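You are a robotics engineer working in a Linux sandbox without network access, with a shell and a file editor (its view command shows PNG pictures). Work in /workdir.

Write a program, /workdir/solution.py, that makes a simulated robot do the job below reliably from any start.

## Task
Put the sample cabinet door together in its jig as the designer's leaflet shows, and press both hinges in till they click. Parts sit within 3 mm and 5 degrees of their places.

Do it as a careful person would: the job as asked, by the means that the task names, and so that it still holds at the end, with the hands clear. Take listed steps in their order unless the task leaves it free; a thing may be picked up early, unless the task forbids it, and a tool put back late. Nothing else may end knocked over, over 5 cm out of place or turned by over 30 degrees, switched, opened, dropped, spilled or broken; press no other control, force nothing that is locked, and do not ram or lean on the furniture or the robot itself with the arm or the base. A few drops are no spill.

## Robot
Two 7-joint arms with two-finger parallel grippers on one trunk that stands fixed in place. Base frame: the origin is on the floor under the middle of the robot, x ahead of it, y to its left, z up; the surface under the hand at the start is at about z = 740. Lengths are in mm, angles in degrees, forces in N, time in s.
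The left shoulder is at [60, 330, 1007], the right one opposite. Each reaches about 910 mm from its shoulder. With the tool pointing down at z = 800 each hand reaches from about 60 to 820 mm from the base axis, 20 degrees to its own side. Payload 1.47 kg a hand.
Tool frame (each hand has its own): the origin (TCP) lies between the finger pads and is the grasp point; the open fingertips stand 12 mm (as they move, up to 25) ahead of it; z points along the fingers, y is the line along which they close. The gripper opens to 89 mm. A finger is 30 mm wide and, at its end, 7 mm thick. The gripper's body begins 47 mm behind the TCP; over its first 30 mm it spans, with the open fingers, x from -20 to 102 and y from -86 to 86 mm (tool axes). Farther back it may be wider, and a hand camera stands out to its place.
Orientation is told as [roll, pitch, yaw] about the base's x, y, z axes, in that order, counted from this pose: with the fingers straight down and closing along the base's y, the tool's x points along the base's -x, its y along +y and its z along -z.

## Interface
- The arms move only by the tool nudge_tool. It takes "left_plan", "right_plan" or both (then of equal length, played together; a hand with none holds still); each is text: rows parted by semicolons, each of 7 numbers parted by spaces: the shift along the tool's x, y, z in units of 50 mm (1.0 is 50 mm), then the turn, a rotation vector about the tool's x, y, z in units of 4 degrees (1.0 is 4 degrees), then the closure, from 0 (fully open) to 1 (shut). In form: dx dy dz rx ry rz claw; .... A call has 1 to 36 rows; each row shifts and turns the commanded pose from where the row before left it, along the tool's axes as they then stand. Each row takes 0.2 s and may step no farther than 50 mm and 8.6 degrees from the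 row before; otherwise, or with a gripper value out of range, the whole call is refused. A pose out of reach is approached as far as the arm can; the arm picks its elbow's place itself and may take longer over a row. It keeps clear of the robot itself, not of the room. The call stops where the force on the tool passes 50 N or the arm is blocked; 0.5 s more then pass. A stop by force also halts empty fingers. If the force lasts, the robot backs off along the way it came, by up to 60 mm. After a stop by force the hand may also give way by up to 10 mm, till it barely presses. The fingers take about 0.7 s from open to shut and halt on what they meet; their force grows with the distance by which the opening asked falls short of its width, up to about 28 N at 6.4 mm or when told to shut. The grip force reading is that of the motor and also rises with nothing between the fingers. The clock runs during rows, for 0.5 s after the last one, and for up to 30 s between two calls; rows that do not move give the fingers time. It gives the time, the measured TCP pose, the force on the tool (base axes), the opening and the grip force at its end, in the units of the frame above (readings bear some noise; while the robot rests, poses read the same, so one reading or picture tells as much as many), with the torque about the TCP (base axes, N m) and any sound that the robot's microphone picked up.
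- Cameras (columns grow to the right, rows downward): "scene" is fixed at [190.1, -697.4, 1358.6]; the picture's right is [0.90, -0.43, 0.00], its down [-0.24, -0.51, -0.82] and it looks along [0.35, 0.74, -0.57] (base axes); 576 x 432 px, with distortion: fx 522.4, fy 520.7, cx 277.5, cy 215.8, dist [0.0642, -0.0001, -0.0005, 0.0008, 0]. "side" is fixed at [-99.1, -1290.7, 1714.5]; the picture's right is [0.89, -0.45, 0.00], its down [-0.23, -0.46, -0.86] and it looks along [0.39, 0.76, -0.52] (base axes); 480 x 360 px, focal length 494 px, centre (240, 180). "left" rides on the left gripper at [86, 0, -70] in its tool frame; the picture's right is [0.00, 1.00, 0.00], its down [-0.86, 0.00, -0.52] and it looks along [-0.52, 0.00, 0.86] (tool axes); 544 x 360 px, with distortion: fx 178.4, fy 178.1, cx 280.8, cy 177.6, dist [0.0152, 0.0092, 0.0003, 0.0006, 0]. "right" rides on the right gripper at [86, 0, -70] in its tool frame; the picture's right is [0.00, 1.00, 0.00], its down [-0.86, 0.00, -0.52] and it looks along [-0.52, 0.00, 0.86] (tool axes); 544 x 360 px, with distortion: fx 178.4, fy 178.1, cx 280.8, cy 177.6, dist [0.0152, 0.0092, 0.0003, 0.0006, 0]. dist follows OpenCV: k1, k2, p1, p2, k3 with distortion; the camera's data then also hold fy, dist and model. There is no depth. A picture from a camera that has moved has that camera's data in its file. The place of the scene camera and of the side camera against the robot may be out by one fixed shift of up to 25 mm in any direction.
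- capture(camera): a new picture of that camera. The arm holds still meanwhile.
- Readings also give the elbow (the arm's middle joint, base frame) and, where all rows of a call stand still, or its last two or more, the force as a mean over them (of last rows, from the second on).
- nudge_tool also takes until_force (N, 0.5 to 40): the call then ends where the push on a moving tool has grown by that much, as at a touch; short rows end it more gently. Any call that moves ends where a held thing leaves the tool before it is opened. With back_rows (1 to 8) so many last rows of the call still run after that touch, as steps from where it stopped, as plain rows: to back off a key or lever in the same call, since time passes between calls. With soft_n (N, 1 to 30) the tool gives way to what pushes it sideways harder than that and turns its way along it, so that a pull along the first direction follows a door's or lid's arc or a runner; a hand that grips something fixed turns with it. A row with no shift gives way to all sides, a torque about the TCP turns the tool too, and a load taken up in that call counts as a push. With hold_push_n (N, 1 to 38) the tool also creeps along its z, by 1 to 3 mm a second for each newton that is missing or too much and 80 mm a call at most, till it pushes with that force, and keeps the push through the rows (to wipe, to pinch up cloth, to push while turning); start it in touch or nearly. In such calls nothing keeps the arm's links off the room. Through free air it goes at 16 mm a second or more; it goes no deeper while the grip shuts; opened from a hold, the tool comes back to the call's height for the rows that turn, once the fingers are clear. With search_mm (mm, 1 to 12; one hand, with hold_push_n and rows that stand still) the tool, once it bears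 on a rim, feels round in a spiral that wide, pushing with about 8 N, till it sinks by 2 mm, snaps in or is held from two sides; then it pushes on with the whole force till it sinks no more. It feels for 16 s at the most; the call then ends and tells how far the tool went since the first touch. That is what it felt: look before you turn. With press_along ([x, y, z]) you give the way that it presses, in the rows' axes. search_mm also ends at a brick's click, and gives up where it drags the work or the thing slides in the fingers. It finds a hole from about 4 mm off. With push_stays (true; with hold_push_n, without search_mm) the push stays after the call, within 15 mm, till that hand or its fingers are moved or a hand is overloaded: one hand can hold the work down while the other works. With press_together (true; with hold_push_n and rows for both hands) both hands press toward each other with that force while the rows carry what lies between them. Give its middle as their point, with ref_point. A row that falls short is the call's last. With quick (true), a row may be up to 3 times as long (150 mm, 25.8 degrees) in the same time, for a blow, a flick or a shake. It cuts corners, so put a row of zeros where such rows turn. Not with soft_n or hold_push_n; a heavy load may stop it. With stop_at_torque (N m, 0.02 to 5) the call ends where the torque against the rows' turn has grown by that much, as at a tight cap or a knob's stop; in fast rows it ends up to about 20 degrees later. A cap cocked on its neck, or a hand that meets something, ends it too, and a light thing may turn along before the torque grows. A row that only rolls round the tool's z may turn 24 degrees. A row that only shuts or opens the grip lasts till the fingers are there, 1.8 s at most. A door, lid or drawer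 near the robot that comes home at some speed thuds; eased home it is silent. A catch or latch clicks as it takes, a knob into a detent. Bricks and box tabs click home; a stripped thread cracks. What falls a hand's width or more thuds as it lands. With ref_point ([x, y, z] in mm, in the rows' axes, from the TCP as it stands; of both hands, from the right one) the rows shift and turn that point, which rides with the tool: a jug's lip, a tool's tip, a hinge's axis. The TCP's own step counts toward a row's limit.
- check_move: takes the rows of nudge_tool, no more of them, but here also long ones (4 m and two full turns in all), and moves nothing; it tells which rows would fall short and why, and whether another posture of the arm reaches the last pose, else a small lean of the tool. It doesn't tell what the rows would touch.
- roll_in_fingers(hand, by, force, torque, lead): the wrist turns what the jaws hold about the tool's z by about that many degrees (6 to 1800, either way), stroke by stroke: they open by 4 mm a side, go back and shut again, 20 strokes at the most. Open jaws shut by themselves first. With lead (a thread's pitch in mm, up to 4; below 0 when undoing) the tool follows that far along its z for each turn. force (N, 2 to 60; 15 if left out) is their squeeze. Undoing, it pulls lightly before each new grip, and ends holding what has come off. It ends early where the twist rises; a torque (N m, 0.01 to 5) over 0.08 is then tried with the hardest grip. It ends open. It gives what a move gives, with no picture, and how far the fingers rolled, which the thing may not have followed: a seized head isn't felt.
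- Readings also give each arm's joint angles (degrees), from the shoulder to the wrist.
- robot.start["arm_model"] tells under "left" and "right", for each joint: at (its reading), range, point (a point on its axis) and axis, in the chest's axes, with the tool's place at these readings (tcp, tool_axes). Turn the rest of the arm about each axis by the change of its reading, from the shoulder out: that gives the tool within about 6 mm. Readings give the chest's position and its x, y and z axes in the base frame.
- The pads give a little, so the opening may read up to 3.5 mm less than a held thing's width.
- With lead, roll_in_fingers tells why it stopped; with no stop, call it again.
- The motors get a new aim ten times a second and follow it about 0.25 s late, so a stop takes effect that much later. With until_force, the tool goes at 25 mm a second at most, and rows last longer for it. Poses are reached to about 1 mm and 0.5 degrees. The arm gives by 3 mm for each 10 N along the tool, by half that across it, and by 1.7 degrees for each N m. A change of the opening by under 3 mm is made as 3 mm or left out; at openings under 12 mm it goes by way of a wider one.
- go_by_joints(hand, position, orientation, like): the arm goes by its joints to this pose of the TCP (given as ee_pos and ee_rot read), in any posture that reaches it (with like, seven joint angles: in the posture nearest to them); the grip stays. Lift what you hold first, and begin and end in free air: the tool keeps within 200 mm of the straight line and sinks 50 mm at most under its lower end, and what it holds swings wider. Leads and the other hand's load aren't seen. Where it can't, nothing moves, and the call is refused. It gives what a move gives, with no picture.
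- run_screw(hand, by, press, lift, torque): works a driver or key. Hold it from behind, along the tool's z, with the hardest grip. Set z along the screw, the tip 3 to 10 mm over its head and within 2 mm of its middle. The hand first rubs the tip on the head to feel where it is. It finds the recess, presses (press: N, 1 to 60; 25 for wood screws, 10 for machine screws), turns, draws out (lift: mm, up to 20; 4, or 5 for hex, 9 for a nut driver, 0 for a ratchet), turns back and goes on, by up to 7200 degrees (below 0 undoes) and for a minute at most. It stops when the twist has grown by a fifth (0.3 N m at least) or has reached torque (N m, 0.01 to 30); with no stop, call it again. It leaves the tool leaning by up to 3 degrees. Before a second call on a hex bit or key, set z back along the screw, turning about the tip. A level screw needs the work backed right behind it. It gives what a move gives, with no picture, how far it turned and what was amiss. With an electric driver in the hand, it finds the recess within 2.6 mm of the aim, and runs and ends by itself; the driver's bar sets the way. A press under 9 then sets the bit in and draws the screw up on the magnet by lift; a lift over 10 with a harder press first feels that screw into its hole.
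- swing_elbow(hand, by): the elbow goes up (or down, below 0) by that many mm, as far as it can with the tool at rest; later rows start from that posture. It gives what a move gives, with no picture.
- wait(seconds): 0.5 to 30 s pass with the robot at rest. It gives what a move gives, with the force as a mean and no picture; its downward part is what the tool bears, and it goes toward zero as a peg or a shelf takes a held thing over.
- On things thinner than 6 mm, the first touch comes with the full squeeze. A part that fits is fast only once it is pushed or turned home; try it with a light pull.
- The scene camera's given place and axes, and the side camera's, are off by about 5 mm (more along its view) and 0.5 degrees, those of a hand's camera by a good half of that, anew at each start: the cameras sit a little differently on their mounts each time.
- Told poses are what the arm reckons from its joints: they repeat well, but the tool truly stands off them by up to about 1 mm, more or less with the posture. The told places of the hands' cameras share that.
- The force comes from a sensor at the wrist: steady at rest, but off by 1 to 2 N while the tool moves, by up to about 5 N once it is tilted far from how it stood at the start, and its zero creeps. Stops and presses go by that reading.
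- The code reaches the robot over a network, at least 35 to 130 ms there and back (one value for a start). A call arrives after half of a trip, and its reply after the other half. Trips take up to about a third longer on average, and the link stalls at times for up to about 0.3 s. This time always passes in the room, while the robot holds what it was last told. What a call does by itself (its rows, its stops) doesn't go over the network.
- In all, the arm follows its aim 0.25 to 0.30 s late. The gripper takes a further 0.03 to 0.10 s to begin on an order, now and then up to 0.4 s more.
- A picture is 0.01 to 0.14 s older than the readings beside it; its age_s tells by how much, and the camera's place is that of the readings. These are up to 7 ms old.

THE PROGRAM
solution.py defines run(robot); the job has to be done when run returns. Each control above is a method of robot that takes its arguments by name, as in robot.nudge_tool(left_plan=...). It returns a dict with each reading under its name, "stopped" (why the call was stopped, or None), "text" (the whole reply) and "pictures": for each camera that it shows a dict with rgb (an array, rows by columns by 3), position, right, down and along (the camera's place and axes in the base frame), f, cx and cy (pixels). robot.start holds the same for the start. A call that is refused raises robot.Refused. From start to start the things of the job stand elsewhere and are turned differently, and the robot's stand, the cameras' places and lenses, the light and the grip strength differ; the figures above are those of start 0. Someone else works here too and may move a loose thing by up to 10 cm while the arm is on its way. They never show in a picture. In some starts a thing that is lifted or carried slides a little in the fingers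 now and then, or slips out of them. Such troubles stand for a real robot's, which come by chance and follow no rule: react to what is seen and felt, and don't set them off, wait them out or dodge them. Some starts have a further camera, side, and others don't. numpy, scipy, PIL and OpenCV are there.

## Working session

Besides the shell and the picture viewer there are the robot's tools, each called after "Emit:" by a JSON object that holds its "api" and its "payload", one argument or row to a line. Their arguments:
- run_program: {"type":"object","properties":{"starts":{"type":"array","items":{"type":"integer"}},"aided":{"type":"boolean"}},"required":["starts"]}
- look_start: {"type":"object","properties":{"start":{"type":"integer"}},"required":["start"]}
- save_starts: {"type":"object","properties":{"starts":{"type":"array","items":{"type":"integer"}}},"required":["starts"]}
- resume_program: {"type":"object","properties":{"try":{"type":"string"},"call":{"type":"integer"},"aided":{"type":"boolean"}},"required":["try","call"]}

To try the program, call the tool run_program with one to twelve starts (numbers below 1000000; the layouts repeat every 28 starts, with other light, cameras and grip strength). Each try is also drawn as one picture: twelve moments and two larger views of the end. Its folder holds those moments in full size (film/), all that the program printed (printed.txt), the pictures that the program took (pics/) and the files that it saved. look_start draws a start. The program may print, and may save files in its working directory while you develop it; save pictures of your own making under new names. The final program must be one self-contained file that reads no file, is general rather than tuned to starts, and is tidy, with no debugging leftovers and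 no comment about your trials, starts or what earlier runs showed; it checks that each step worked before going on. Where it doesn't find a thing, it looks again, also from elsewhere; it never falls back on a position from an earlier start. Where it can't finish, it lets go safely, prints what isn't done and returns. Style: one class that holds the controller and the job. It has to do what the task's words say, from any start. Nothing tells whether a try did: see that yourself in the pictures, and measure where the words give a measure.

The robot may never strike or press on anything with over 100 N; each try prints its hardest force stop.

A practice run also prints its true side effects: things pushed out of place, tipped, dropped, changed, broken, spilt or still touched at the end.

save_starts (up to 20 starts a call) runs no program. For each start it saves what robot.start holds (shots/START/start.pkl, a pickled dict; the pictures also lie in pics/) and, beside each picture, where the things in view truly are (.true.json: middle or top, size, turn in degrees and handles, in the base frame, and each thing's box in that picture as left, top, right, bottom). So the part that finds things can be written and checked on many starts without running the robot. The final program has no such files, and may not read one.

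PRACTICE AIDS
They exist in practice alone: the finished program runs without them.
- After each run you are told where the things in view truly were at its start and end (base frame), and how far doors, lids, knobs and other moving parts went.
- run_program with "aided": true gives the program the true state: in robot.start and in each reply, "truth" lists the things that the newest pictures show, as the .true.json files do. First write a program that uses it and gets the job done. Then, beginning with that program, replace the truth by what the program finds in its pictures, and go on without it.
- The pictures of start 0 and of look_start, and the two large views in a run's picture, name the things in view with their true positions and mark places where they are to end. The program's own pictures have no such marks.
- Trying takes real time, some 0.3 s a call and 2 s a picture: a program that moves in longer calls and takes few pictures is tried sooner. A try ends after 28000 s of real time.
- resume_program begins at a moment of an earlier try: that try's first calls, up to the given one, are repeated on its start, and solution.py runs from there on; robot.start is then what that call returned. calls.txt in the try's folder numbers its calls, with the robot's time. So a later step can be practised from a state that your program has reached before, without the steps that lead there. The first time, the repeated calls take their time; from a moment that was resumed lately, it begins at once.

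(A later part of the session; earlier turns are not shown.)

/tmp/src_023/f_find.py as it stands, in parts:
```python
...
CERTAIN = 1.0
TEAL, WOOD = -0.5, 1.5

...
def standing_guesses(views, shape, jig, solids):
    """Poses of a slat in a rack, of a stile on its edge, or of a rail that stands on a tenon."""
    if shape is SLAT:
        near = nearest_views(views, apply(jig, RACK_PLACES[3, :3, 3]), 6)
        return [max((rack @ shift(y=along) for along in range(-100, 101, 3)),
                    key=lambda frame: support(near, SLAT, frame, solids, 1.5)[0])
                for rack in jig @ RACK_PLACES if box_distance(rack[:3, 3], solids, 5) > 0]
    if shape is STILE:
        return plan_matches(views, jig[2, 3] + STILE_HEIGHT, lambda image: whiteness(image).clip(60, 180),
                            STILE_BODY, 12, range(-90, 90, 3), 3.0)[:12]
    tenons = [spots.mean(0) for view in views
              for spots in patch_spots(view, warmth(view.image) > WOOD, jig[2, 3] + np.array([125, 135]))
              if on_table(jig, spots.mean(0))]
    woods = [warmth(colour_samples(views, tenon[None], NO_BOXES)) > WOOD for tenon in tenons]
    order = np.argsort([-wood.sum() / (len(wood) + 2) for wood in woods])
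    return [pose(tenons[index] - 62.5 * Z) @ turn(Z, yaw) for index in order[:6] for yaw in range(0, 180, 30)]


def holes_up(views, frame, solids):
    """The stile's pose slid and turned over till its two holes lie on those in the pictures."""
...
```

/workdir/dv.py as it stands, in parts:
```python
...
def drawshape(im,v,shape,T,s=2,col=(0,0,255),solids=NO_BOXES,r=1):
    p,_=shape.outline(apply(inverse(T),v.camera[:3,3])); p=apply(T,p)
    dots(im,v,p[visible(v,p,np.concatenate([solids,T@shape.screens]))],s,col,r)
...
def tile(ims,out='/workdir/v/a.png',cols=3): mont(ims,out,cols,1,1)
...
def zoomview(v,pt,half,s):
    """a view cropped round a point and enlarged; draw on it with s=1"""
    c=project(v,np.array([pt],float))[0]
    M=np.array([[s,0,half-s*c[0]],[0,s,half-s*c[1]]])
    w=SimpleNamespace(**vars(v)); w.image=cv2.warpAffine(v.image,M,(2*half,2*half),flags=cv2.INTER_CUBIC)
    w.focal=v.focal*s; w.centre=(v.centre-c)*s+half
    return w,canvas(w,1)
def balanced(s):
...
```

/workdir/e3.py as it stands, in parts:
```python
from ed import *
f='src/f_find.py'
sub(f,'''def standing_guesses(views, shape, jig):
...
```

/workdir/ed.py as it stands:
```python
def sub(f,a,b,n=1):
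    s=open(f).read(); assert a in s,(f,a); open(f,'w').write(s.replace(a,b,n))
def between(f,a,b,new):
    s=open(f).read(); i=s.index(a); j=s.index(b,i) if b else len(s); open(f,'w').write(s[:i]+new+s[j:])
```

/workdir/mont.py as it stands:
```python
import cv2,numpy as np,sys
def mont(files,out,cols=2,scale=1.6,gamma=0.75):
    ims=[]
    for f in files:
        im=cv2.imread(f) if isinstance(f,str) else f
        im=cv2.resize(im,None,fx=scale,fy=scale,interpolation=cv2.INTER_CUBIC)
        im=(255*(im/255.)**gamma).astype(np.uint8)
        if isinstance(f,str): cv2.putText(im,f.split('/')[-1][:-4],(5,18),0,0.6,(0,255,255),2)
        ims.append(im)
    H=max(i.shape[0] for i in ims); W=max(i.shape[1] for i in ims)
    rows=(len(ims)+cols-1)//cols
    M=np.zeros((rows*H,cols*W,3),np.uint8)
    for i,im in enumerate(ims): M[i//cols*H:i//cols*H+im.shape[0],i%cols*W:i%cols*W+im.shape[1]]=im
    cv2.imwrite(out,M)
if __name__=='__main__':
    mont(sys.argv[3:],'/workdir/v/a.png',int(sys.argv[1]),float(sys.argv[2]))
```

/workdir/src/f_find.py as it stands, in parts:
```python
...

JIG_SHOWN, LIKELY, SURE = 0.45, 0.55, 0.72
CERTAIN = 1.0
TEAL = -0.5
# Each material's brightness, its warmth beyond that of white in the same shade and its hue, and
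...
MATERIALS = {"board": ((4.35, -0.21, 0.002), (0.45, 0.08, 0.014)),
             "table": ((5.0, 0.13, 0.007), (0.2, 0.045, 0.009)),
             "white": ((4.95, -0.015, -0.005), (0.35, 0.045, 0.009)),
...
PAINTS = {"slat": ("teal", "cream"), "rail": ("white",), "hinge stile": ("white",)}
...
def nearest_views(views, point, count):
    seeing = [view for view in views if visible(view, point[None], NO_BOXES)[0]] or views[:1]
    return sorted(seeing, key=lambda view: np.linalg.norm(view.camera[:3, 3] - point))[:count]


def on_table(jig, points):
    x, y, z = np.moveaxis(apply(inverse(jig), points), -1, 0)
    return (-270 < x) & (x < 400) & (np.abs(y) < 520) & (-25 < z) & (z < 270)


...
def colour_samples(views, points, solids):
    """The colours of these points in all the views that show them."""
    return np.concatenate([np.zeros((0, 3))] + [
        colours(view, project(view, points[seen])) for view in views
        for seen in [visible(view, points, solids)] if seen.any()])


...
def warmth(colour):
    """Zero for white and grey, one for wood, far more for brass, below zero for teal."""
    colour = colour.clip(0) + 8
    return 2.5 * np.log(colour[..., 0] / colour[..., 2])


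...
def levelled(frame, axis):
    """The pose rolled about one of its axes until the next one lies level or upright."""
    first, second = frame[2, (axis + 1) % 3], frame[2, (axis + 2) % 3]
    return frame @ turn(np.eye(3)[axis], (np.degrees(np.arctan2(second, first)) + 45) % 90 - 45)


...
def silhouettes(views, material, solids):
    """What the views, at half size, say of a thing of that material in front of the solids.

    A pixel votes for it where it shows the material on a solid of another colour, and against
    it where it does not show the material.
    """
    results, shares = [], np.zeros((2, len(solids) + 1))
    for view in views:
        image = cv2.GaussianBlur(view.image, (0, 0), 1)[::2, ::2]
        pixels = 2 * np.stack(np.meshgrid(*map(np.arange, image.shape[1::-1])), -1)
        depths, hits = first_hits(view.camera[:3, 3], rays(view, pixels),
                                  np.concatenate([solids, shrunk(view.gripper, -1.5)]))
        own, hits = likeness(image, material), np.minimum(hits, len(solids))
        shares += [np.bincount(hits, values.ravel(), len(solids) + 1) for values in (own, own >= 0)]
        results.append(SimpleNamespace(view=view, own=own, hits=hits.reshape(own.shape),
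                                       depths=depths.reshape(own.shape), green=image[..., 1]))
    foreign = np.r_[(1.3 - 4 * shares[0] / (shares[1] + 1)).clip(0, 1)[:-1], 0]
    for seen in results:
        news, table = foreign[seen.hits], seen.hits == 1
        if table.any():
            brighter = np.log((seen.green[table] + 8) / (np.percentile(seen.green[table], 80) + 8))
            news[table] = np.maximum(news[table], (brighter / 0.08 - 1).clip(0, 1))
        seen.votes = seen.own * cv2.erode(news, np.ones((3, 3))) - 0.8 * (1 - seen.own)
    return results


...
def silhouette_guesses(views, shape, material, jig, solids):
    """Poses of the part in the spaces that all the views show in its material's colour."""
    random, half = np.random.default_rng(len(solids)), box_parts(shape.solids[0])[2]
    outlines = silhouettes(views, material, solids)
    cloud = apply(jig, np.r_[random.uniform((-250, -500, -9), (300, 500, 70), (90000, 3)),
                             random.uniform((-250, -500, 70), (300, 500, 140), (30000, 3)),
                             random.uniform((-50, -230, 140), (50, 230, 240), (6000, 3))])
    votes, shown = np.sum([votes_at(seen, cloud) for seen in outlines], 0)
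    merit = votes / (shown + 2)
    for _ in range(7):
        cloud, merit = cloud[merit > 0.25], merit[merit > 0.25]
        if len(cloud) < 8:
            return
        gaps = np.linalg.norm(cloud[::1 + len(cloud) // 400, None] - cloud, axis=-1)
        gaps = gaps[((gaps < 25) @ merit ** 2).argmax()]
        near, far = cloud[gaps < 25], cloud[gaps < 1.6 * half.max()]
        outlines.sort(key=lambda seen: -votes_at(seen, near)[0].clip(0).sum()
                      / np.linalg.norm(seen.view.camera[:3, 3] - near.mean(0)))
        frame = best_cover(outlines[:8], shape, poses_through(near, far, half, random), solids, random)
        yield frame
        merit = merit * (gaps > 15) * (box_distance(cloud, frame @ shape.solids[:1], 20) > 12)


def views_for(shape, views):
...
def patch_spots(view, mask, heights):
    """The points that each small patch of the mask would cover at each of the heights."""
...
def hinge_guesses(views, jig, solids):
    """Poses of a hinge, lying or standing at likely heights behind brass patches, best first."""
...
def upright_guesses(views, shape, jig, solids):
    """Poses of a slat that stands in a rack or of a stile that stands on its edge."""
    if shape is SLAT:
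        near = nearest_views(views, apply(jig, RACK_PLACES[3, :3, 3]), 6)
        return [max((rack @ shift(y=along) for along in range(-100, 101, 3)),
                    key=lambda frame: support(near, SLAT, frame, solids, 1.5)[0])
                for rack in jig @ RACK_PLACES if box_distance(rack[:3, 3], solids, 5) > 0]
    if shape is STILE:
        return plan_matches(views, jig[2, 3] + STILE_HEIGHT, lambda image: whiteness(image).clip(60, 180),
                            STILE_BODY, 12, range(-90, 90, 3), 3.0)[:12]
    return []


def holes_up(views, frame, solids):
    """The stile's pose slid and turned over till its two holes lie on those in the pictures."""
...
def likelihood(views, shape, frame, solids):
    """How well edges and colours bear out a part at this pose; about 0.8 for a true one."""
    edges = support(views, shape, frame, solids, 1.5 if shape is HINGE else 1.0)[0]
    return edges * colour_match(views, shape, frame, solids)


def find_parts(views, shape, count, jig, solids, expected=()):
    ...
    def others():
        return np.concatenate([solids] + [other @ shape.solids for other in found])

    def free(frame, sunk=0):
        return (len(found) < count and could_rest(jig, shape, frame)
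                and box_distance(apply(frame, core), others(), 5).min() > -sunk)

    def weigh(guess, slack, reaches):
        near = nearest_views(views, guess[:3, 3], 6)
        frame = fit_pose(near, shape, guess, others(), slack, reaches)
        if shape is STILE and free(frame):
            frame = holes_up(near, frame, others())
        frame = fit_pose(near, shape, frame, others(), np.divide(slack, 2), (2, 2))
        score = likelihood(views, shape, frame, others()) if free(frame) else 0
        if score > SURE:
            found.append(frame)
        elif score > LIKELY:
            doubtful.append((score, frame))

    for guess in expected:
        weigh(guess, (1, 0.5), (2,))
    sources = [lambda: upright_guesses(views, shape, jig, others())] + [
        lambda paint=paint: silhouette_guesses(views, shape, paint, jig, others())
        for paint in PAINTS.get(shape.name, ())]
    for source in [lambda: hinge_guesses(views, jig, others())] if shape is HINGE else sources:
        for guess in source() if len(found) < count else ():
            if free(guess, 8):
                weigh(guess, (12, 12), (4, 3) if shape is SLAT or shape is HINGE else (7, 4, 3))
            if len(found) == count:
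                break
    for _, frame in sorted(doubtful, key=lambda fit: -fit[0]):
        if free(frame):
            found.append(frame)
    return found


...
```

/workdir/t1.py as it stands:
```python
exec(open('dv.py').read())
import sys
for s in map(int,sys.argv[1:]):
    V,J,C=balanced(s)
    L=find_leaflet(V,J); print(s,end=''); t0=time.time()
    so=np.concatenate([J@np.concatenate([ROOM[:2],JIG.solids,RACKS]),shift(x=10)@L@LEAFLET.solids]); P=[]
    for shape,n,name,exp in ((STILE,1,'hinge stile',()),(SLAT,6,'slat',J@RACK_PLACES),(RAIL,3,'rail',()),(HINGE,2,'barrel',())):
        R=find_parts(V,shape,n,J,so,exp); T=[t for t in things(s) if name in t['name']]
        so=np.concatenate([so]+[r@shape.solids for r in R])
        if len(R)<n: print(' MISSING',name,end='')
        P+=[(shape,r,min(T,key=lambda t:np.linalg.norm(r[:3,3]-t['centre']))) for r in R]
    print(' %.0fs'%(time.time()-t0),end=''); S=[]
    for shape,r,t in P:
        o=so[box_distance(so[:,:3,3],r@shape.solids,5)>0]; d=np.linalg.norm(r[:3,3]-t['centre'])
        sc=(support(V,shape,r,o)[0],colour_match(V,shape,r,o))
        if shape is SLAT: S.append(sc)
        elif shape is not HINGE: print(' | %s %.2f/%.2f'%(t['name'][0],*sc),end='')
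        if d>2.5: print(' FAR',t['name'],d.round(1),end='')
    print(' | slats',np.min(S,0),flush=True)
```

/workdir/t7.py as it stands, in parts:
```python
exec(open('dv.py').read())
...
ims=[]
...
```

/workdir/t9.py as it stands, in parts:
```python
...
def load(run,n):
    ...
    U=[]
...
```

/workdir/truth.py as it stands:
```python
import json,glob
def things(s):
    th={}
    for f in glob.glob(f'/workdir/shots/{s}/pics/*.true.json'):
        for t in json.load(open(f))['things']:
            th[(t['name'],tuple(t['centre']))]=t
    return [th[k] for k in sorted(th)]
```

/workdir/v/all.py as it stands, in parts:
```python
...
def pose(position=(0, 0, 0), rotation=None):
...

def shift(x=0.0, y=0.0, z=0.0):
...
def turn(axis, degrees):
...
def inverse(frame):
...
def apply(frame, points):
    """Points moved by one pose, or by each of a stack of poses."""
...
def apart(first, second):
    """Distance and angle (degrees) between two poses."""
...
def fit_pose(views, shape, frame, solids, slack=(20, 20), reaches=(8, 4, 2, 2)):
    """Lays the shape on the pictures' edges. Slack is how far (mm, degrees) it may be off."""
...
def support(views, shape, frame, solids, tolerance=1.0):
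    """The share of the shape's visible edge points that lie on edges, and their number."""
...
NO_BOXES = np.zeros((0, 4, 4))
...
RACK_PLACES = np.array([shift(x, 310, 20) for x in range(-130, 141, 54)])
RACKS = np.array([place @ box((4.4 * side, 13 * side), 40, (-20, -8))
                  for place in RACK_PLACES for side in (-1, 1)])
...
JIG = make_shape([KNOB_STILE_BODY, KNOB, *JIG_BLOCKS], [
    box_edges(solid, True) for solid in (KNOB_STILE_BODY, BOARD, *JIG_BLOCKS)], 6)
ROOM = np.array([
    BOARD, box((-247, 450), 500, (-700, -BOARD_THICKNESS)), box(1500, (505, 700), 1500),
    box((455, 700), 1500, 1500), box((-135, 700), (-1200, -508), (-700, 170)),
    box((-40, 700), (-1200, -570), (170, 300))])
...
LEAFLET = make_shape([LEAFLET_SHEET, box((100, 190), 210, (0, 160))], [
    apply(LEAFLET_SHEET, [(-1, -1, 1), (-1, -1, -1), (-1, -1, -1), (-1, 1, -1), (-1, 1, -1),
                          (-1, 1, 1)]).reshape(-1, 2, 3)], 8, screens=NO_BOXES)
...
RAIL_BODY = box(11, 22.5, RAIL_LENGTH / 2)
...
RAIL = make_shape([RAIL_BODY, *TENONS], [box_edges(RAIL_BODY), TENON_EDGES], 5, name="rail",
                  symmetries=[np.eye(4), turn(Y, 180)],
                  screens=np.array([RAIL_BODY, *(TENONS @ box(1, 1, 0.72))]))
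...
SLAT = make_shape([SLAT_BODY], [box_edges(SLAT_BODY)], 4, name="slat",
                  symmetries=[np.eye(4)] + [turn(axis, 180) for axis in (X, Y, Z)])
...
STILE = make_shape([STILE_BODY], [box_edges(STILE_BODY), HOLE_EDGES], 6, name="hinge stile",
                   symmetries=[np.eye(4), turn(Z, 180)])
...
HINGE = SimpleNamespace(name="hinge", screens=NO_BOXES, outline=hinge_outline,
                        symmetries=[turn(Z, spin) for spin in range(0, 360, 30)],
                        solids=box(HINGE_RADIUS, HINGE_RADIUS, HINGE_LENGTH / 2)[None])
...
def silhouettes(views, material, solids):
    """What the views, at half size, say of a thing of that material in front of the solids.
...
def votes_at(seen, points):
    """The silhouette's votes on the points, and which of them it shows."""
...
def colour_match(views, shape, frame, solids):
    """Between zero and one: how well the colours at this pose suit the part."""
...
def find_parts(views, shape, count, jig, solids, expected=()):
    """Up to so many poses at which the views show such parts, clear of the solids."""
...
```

View /workdir/v/a.png

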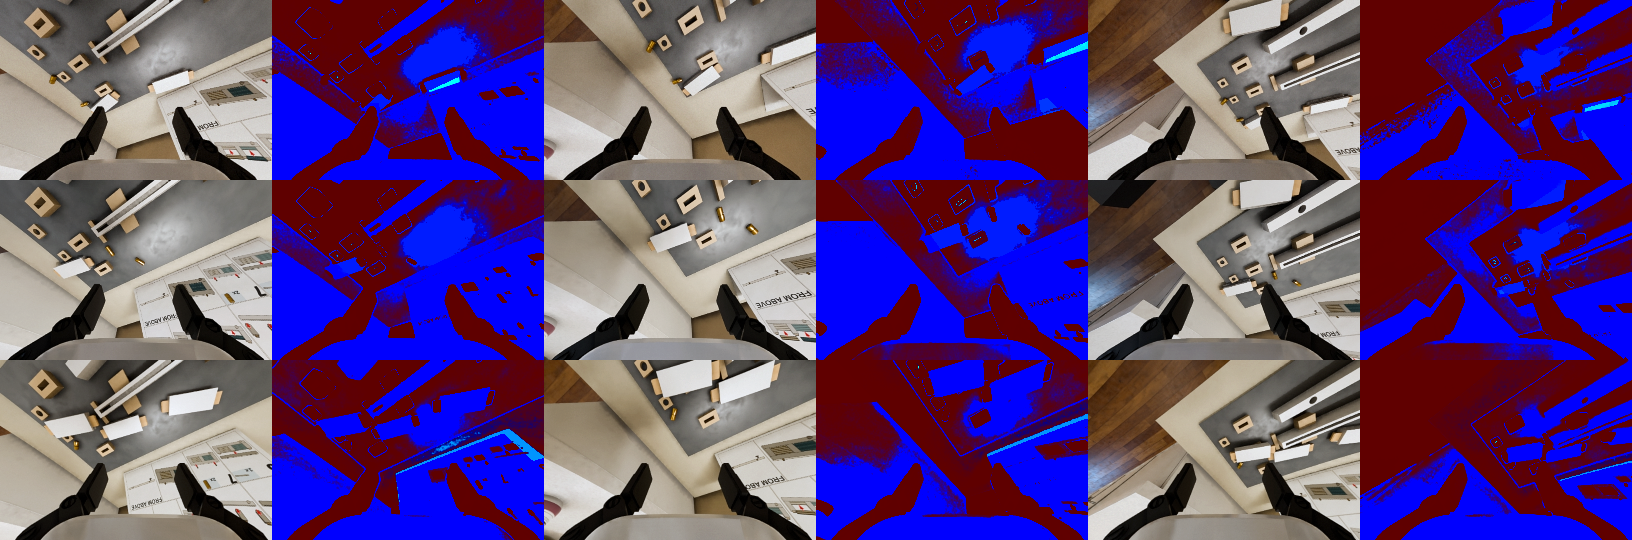

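```bash
cd /workdir && cat > /tmp/e.py <<'E'
exec(open('ed.py').read())
f='src/f_find.py'
sub(f,'''             "table": ((5.0''','''             "glare": ((4.9, -0.1, 0.003), (0.16, 0.04, 0.01)),
             "table": ((5.0''')
sub(f,"foreign = np.r_[(1.3 - 4 * shares[0] / (shares[1] + 1)).clip(0, 1)[:-1], 0]","foreign = np.r_[1, (1.3 - 3 * shares[0] / (shares[1] + 1)).clip(0, 1)[1:-1], 0]")
E
python3 /tmp/e.py; python3 t7.py; (python3 t1.py $(seq 0 13) > /tmp/a.txt 2>&1 & python3 t1.py $(seq 14 27) > /tmp/b.txt 2>&1; wait); cat /tmp/a.txt /tmp/b.txt
```

```text
[0.38, 0.26, 0.22, 0.51, 0.25, 0.42, 0.25, 0.41, 0.28, 0.37, 0.19, 0.17, 0.05, 0.37]
[0.13, 0.24, 0.17, 0.35, 0.17, 0.32, 0.24, 0.38, 0.28, 0.37, 0.14, 0.11, 0.08, 0.33]
[0.52, 0.3, 0.26, 0.38, 0.28, 0.43, 0.27, 0.45, 0.25, 0.34, 0.27, 0.2, 0.09, 0.32]
0 16s | h 0.97/1.00 | e 0.82/1.00 | m 0.77/1.00 | e 0.76/1.00 | slats [0.71 0.91]
1 9s | h 0.98/1.00 | m 0.82/1.00 | e 0.78/1.00 | e 0.87/1.00 | slats [0.79 1.  ]
2 MISSING barrel 11s | h 0.98/1.00 | e 0.84/1.00 | m 0.90/1.00 | e 0.81/1.00 | slats [0.73 1.  ]
3 16s | h 0.98/1.00 | m 0.81/1.00 | e 0.84/1.00 | e 0.83/1.00 | slats [0.68 1.  ]
4 18s | h 0.98/1.00 | m 0.83/1.00 | e 0.86/1.00 | e 0.86/1.00 | slats [0.74 0.71]
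5 MISSING rail 9s | h 0.98/1.00 | e 0.89/1.00 | m 0.79/1.00 | slats [0.76 1.  ]
6 19s | h 0.98/1.00 | m 0.79/1.00 | e 0.83/1.00 | e 0.74/0.85 | slats [0.72 0.97]
7 MISSING rail 16s | h 0.98/1.00 | e 0.79/1.00 | e 0.71/1.00 | slats [0.69 0.96]
8 8s | h 0.98/1.00 | m 0.81/1.00 | e 0.87/1.00 | e 0.69/1.00 | slats [0.74 1.  ]
9 MISSING rail 10s | h 0.98/1.00 | m 0.81/1.00 | e 0.83/1.00 | slats [0.73 1.  ]
10 MISSING rail 17s | h 0.97/1.00 | m 0.78/1.00 | e 0.70/1.00 | slats [0.71 1.  ]
11 6s | h 0.98/1.00 | e 0.84/1.00 | e 0.88/1.00 | m 0.83/1.00 | slats [0.72 1.  ]
12 MISSING rail 17s | h 0.96/1.00 | e 0.86/1.00 | e 0.87/1.00 | slats [0.68 1.  ]
13 15s | h 0.95/1.00 | e 0.77/1.00 | e 0.78/1.00 | m 0.76/1.00 | slats [0.65 1.  ]
14 8s | h 0.97/1.00 | e 0.88/1.00 | m 0.83/1.00 | e 0.83/1.00 | slats [0.74 1.  ]
15 5s | h 0.97/1.00 | m 0.83/1.00 | e 0.88/1.00 | e 0.85/1.00 | slats [0.79 1.  ]
16 10s | h 0.98/1.00 | e 0.80/1.00 | e 0.85/1.00 | m 0.85/1.00 | slats [0.73 0.96]
17 MISSING barrel 19s | h 0.95/1.00 | m 0.72/1.00 | e 0.79/1.00 | e 0.79/1.00 | slats [0.7 1. ]
18 MISSING rail 9s | h 0.93/1.00 | m 0.85/1.00 | e 0.89/1.00 | slats [0.77 1.  ]
19 10s | h 0.98/1.00 | e 0.86/1.00 | e 0.87/1.00 | m 0.78/1.00 | slats [0.75 1.  ]
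20 6s | h 0.95/1.00 | e 0.76/1.00 | e 0.82/1.00 | m 0.87/1.00 | slats [0.72 1.  ]
21 MISSING rail 9s | h 0.98/1.00 | e 0.86/1.00 | e 0.91/1.00 | slats [0.73 1.  ]
22 MISSING rail 10s | h 0.97/1.00 | e 0.76/1.00 | e 0.87/1.00 | slats [0.79 1.  ]
23 8s | h 0.98/1.00 | e 0.81/1.00 | e 0.84/1.00 | m 0.84/1.00 | slats [0.76 1.  ]
24 5s | h 0.97/1.00 | m 0.85/1.00 | e 0.84/1.00 | e 0.85/1.00 | slats [0.75 1.  ]
25 16s | h 0.97/1.00 | e 0.82/1.00 | m 0.86/1.00 | e 0.86/1.00 | slats [0.67 1.  ]
26 MISSING rail 9s | h 0.98/1.00 | e 0.90/1.00 | m 0.86/1.00 | slats [0.75 1.  ]
27 16s | h 0.92/1.00 | e 0.79/1.00 | m 0.79/1.00 | e 0.85/1.00 | slats [0.65 1.  ]
```

View /workdir/v/a.png

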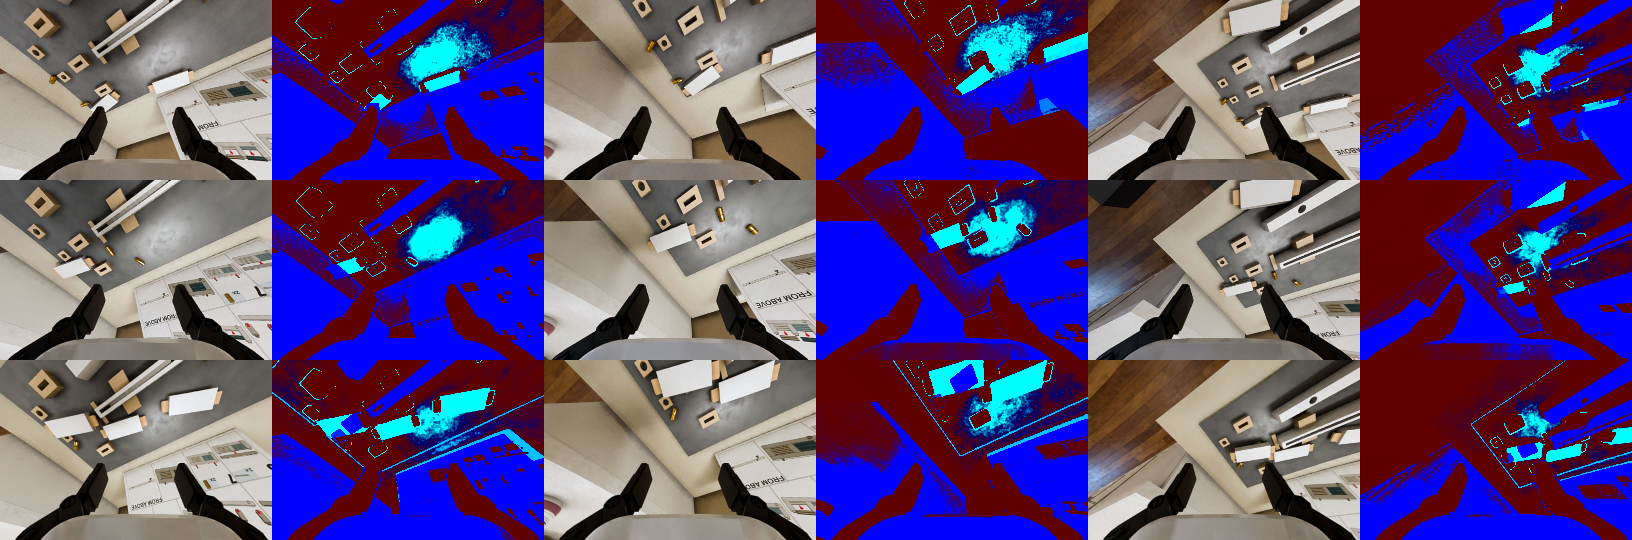

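```bash
cd /workdir && cat > /tmp/e.py <<'E'
exec(open('ed.py').read())
f='src/f_find.py'
sub(f,"green=image[..., 1]))","blue=np.log(image[..., 2].clip(0) + 8)))")
sub(f,'''            brighter = np.log((seen.green[table] + 8) / (np.percentile(seen.green[table], 80) + 8))
            news[table] = np.maximum(news[table], (brighter / 0.08 - 1).clip(0, 1))
''','''            paler = seen.blue[table] - np.percentile(seen.blue[table], 65)
            news[table] = np.maximum(news[table] * (material == "teal"), (paler / 0.08 - 1.2).clip(0, 1))
''')
sub(f,'"glare": ((4.9, -0.1, 0.003), (0.16, 0.04, 0.01))','"glare": ((4.95, -0.08, 0.003), (0.13, 0.05, 0.012))')
between(f,'    sources = [lambda','    for _, frame in sorted(doubtful','''    for guess in hinge_guesses(views, jig, others()) if shape is HINGE and len(found) < count else ():
        weigh(guess, (12, 12), (4, 3))
    for guess in upright_guesses(views, shape, jig, others()) if len(found) < count else ():
        weigh(guess, (12, 12), (4, 3) if shape is SLAT else (7, 4, 3))
    for paint in PAINTS.get(shape.name, ()):
        while len(found) < count and any(weigh(guess, (8, 10), (4, 3) if shape is SLAT else (7, 4, 3))
                                         for guess in silhouette_guesses(views, shape, paint, jig, others())):
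            pass
''')
between(f,'    def weigh(','    for guess in expected','''    def weigh(guess, slack, reaches):
        if not free(guess, 8):
            return False
        near = nearest_views(views, guess[:3, 3], 6)
        frame = fit_pose(near, shape, guess, others(), slack, reaches)
        if shape is STILE and free(frame):
            frame = holes_up(near, frame, others())
        frame = fit_pose(near, shape, frame, others(), np.divide(slack, 2), (2, 2))
        score = likelihood(views, shape, frame, others()) if free(frame) else 0
        if score > SURE:
            found.append(frame)
        elif score > LIKELY:
            doubtful.append((score, frame))
        return score > SURE

''')
sub(f,'0.45, 0.55, 0.72','0.45, 0.52, 0.68')
E
python3 /tmp/e.py; python3 t7.py; (python3 t1.py $(seq 0 13) > /tmp/a.txt 2>&1 & python3 t1.py $(seq 14 27) > /tmp/b.txt 2>&1; wait); cat /tmp/a.txt /tmp/b.txt | cut -c1-60
```

```text
[0.39, 0.26, 0.22, 0.52, 0.25, 0.42, 0.25, 0.41, 0.28, 0.37, 0.19, 0.18, 0.05, 0.36]
[0.14, 0.25, 0.18, 0.36, 0.18, 0.33, 0.25, 0.39, 0.29, 0.37, 0.15, 0.12, 0.08, 0.33]
[0.55, 0.32, 0.26, 0.4, 0.29, 0.44, 0.27, 0.46, 0.25, 0.36, 0.28, 0.21, 0.09, 0.33]
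0 9s | h 0.97/1.00 | e 0.82/1.00 | m 0.77/1.00 | e 0.76/1.00
1 8s | h 0.98/1.00 | m 0.84/1.00 | e 0.78/1.00 | e 0.87/1.00
2 MISSING barrel 10s | h 0.98/1.00 | e 0.84/1.00 | m 0.90/1.
3 MISSING rail 12s | h 0.98/1.00 | m 0.81/1.00 | e 0.84/1.00
4 20s | h 0.98/1.00 | m 0.83/1.00 | e 0.86/1.00 | e 0.86/1.0
5 13s | h 0.98/1.00 | e 0.89/1.00 | e 0.86/1.00 | m 0.81/1.0
6 14s | h 0.98/1.00 | m 0.79/1.00 | e 0.83/1.00 | e 0.74/0.8
7 9s | h 0.98/1.00 | e 0.80/1.00 | e 0.78/1.00 | m 0.84/1.00
8 9s | h 0.98/1.00 | e 0.69/1.00 | e 0.87/1.00 | m 0.81/1.00
9 10s | h 0.98/1.00 | m 0.81/1.00 | e 0.83/1.00 | e 0.83/1.0
10 9s | h 0.97/1.00 | m 0.80/1.00 | e 0.69/1.00 | e 0.77/1.0
11 MISSING rail 12s | h 0.98/1.00 | e 0.84/1.00 | m 0.83/1.0
12 MISSING rail 19s | h 0.96/1.00 | e 0.86/1.00 | e 0.87/1.0
13 18s | h 0.95/1.00 | e 0.77/1.00 | e 0.78/1.00 | m 0.77/1.
14 10s | h 0.97/1.00 | e 0.88/1.00 | m 0.83/1.00 | e 0.83/1.
15 7s | h 0.97/1.00 | m 0.83/1.00 | e 0.87/1.00 | e 0.85/1.0
16 12s | h 0.98/1.00 | e 0.80/1.00 | e 0.85/1.00 | m 0.67/1.
17 MISSING barrel 10s | h 0.95/1.00 | m 0.72/1.00 | e 0.80/1
18 8s | h 0.93/1.00 | m 0.85/1.00 | e 0.89/1.00 | e 0.89/1.0
19 10s | h 0.98/1.00 | e 0.86/1.00 | e 0.87/1.00 | m 0.78/1.
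20 10s | h 0.95/1.00 | e 0.82/1.00 | e 0.76/1.00 | m 0.87/1.
21 9s | h 0.98/1.00 | e 0.86/1.00 | e 0.91/1.00 | m 0.78/1.0
22 11s | h 0.97/1.00 | e 0.76/1.00 | e 0.87/1.00 | m 0.90/1.
23 9s | h 0.98/1.00 | e 0.81/1.00 | e 0.84/1.00 | m 0.84/1.0
24 8s | h 0.97/1.00 | m 0.85/1.00 | e 0.84/1.00 | e 0.85/1.0
25 20s | h 0.97/1.00 | e 0.82/1.00 | m 0.86/1.00 | e 0.86/1.
26 MISSING rail 12s | h 0.98/1.00 | e 0.90/1.00 | m 0.85/1.0
27 24s | h 0.92/1.00 | e 0.79/1.00 | m 0.79/1.00 | e 0.85/1.
```

View /workdir/v/a.png

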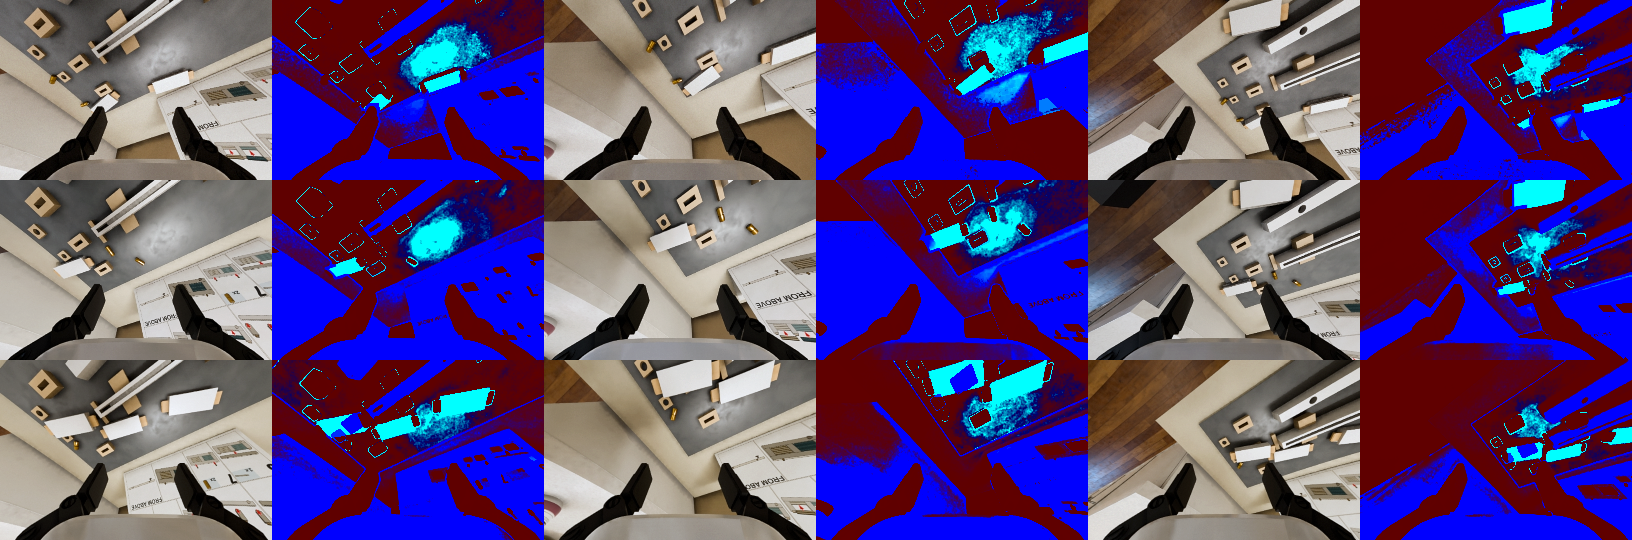

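```bash
cd /workdir && cat > t7.py <<'E'
exec(open('dv.py').read())
SH={'rail':RAIL,'slat':SLAT,'hinge':HINGE,'hinge stile':STILE}
ims=[]
for s in (3,11,12,26):
    V,J,C=balanced(s); L,P=pickle.load(open(f'v/parts{s}.pkl','rb'))
    so=np.concatenate([J@np.concatenate([ROOM[:2],JIG.solids,RACKS]),shift(x=10)@L@LEAFLET.solids]+[r@SH[n].solids for n,r,t in P if n in('slat','hinge stile')])
    R=find_parts(V,RAIL,3,J,so); so=np.concatenate([so]+[r@RAIL.solids for r in R])
    m=[r for n,r,t in P if n=='rail' and all(np.linalg.norm((r-q)[:3,3])>10 for q in R)]
    if not m: continue
    m=m[0]; G=list(silhouette_guesses(V,RAIL,'white',J,so))
    S=silhouettes(V,'white',so); pts=apply(m@RAIL_BODY,np.random.uniform(-1,1,(100,3))); a,b=np.sum([votes_at(q,pts) for q in S],0)
    print(s,apply(inverse(J),m[:3,3]).round(),'merit',np.percentile(a/(b+2),[10,50,90]),b.mean(),[(np.round(apart(m,g))).tolist() for g in G])
    g=min(G,key=lambda g:apart(m,g)[0])
    for v in nearest_views(V,m[:3,3],4):
        w,im=zoomview(v,m[:3,3],130,1.8); drawshape(im,w,RAIL,g,1,r=0); ims.append(im)
tile(ims,cols=4)
E
python3 t7.py
```

```text
3 [183. -52.  11.] merit [-0.34  0.69  0.8 ] 7.66 [[5.0, 31.0], [20.0, 179.0], [21.0, 161.0], [18.0, 12.0], [34.0, 179.0], [368.0, 102.0], [353.0, 45.0]]
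11 [  75. -392.   11.] merit [-0.07  0.35  0.61] 7.98 [[9.0, 175.0], [28.0, 145.0], [43.0, 174.0], [19.0, 53.0], [48.0, 134.0], [184.0, 128.0], [117.0, 63.0]]
12 [-209. -204.    7.] merit [-0.04  0.35  0.7 ] 6.51 [[8.0, 175.0], [297.0, 162.0], [244.0, 136.0], [37.0, 154.0], [162.0, 179.0], [245.0, 96.0], [477.0, 146.0]]
26 [  50. -398.   63.] merit [-0.08  0.    0.  ] 7.55 [[124.0, 145.0], [172.0, 164.0], [115.0, 148.0], [661.0, 131.0], [221.0, 93.0], [702.0, 133.0], [175.0, 162.0]]
```

View /workdir/v/a.png

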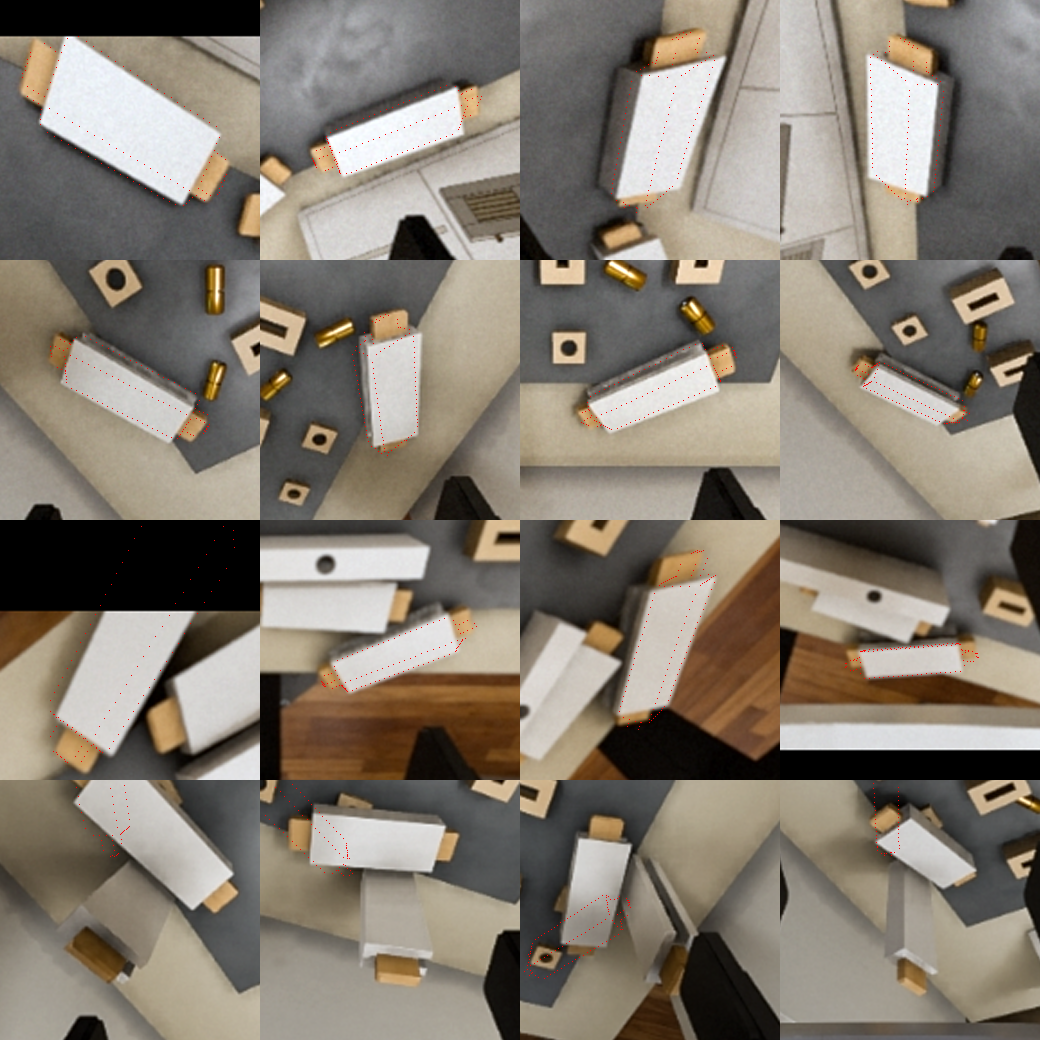

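```bash
cd /workdir && cat > /tmp/e.py <<'E'
exec(open('ed.py').read())
f='src/f_find.py'
sub(f,'''        yield frame
        merit =''','''        yield frame
        for roll in (0, 90, 30, 60, 120, 150):
            yield levelled(frame, half.argmax()) @ turn(half == half.max(), roll)
        merit =''')
sub(f,'''"""Poses of a slat that stands in a rack or of a stile that stands on its edge."""''','''"""Poses of a slat in a rack, of a stile on its edge, or of a rail that stands on a tenon."""''')
sub(f,'''    return []


def holes_up''','''    tenons = [spots.mean(0) for view in views
              for spots in patch_spots(view, warmth(view.image) > WOOD, jig[2, 3] + np.array([125, 135]))
              if on_table(jig, spots.mean(0))]
    woods = [warmth(colour_samples(views, tenon[None], NO_BOXES)) > WOOD for tenon in tenons]
    order = np.argsort([-wood.sum() / (len(wood) + 2) for wood in woods])
    return [pose(tenons[index] - 62.5 * Z) @ turn(Z, yaw) for index in order[:6] for yaw in range(0, 180, 30)]


def holes_up''')
sub(f,'TEAL = -0.5','TEAL, WOOD = -0.5, 1.5')
sub(f,'''    for guess in upright_guesses(views, shape, jig, others()) if len(found) < count else ():
        weigh(guess, (12, 12), (4, 3) if shape is SLAT else (7, 4, 3))
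''','''    for guess in upright_guesses(views, shape, jig, others()) if len(found) < count and shape is not HINGE else ():
        weigh(guess, (12, 12), (4, 3) if shape is SLAT else (7, 4, 3))
''')
E
python3 /tmp/e.py; (python3 t1.py $(seq 0 13) > /tmp/a.txt 2>&1 & python3 t1.py $(seq 14 27) > /tmp/b.txt 2>&1; wait); cat /tmp/a.txt /tmp/b.txt | cut -c1-100 | sed 's/\/1.00//g'
```

```text
0 14s | h 0.97 | e 0.82 | m 0.77 | e 0.76 | slats [0.71 0.91]
1 12s | h 0.98 | m 0.84 | e 0.78 | e 0.87 | slats [0.79 1.  ]
2 MISSING barrel 14s | h 0.98 | e 0.84 | m 0.90 | e 0.82 | slats [0.73 1.  ]
3 9s | h 0.98 | m 0.81 | e 0.84 | e 0.84 | slats [0.68 1.  ]
4 16s | h 0.98 FAR beadboard slat 235.1 | m 0.83 | e 0.86 | e 0.87 | slats [0.69
5 11s | h 0.98 | m 0.81 | e 0.89 | e 0.86 | slats [0.76 1.  ]
6 21s | h 0.98 | m 0.79 | e 0.83 | e 0.74/0.85 | slats [0.72 0.97]
7 12s | h 0.98 | e 0.80 | e 0.78 | m 0.84 | slats [0.69 0.96]
8 11s | h 0.98 | e 0.69 | e 0.87 | m 0.81 | slats [0.74 1.  ]
9 11s | h 0.98 | m 0.81 | e 0.83 | e 0.83 | slats [0.73 1.  ]
10 12s | h 0.97 | m 0.80 | e 0.69 | e 0.77 | slats [0.71 1.  ]
11 14s | h 0.98 | e 0.84 | m 0.83 | e 0.88 | slats [0.72 1.  ]
12 20s | h 0.96 | e 0.86 | e 0.87 | m 0.81 | slats [0.68 1.  ]
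13 21s | h 0.95 | e 0.77 | e 0.78 | m 0.77 | slats [0.65 1.  ]
14 16s | h 0.97 | e 0.88 | m 0.83 | e 0.83 | slats [0.74 1.  ]
15 10s | h 0.97 | m 0.83 | e 0.87 | e 0.85 | slats [0.79 1.  ]
16 12s | h 0.98 | e 0.80 | m 0.85 | e 0.85 | slats [0.73 0.96]
17 MISSING barrel 13s | h 0.95 | m 0.72 | e 0.80 | e 0.79 | slats [0.7 1. ]
18 12s | h 0.93 | m 0.85 | e 0.89 | e 0.89 | slats [0.77 1.  ]
19 14s | h 0.98 | e 0.86 | e 0.87 | m 0.78 | slats [0.75 1.  ]
20 11s | h 0.95 | e 0.82 | e 0.76 | m 0.87 | slats [0.72 1.  ]
21 11s | h 0.98 | e 0.86 | m 0.85 | e 0.91 | slats [0.73 1.  ]
22 12s | h 0.97 | e 0.76 | e 0.87 | m 0.90 | slats [0.79 1.  ]
23 12s | h 0.98 | e 0.81 | e 0.84 | m 0.84 | slats [0.76 1.  ]
24 11s | h 0.97 | m 0.85 | e 0.84 | e 0.85 | slats [0.75 1.  ]
25 22s | h 0.97 | e 0.82 | m 0.86 | e 0.86 | slats [0.67 1.  ]
26 15s | h 0.98 | e 0.90 | m 0.86 | e 0.71 | slats [0.75 1.  ]
27 17s | h 0.92 | e 0.79 | m 0.79 | e 0.85 | slats [0.68 1.  ]
```

```bash
cd /workdir && cat > t7.py <<'E'
exec(open('dv.py').read())
SH={'rail':RAIL,'slat':SLAT,'hinge':HINGE,'hinge stile':STILE}
ims=[]
for s in (4,):
    V,J,C=balanced(s); L,P=pickle.load(open(f'v/parts{s}.pkl','rb'))
    so=np.concatenate([J@np.concatenate([ROOM[:2],JIG.solids,RACKS]),shift(x=10)@L@LEAFLET.solids]+[r@SH[n].solids for n,r,t in P if n in('hinge stile',)])
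    R=find_parts(V,SLAT,6,J,so,J@RACK_PLACES)
    for r in R: print(apply(inverse(J),r[:3,3]).round(),r[2,:3],support(V,SLAT,r,so),colour_match(V,SLAT,r,so))
    print()
    al=[r for n,r,t in P if n=='slat']
    for r in al:
        o=np.concatenate([so]+[q@SLAT.solids for q in al if q is not r])
        print(apply(inverse(J),r[:3,3]).round(),support(V,SLAT,r,so),colour_match(V,SLAT,r,so),support(V,SLAT,r,o),colour_match(V,SLAT,r,o))
    m=[r for r in R if abs(apply(inverse(J),r[:3,3])[1]-310)>10][0]
    for v in nearest_views(V,m[:3,3],4):
        w,im=zoomview(v,m[:3,3],130,1.8); drawshape(im,w,SLAT,m,1,r=0); ims.append(im)
tile(ims,cols=4)
E
python3 t7.py
```

```text
[-130.  310.   20.] [-0.01  0.    1.  ] (0.788231616333379, 606) 1.0
[-76. 310.  19.] [-0.01  0.    1.  ] (0.9141423142858167, 657) 1.0
[-22. 310.  19.] [-0.01  0.    1.  ] (0.8424304688380937, 649) 1.0
[ 32. 310.  19.] [0. 0. 1.] (0.9120581070938542, 607) 1.0
[139. 310.  21.] [ 0.01 -0.01  1.  ] (0.7437134114286256, 378) 1.0
[210.  86.   2.] [-0.97  0.01 -0.25] (0.692635192530033, 644) 1.0

[-130.  310.   20.] (0.788231616333379, 606) 1.0 (0.788231616333379, 606) 1.0
[-76. 310.  19.] (0.9141423142858167, 657) 1.0 (0.9141423142858167, 657) 1.0
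[-22. 310.  19.] (0.8424304688380937, 649) 1.0 (0.8424304688380937, 649) 1.0
[ 32. 310.  19.] (0.9120581070938542, 607) 1.0 (0.9120581070938542, 607) 1.0
[ 86. 310.  20.] (0.9354590500667418, 546) 0.7075354484221841 (0.9354590500667418, 546) 0.7075354484221841
[139. 310.  21.] (0.7437134114286256, 378) 1.0 (0.7437134114286256, 378) 1.0
```

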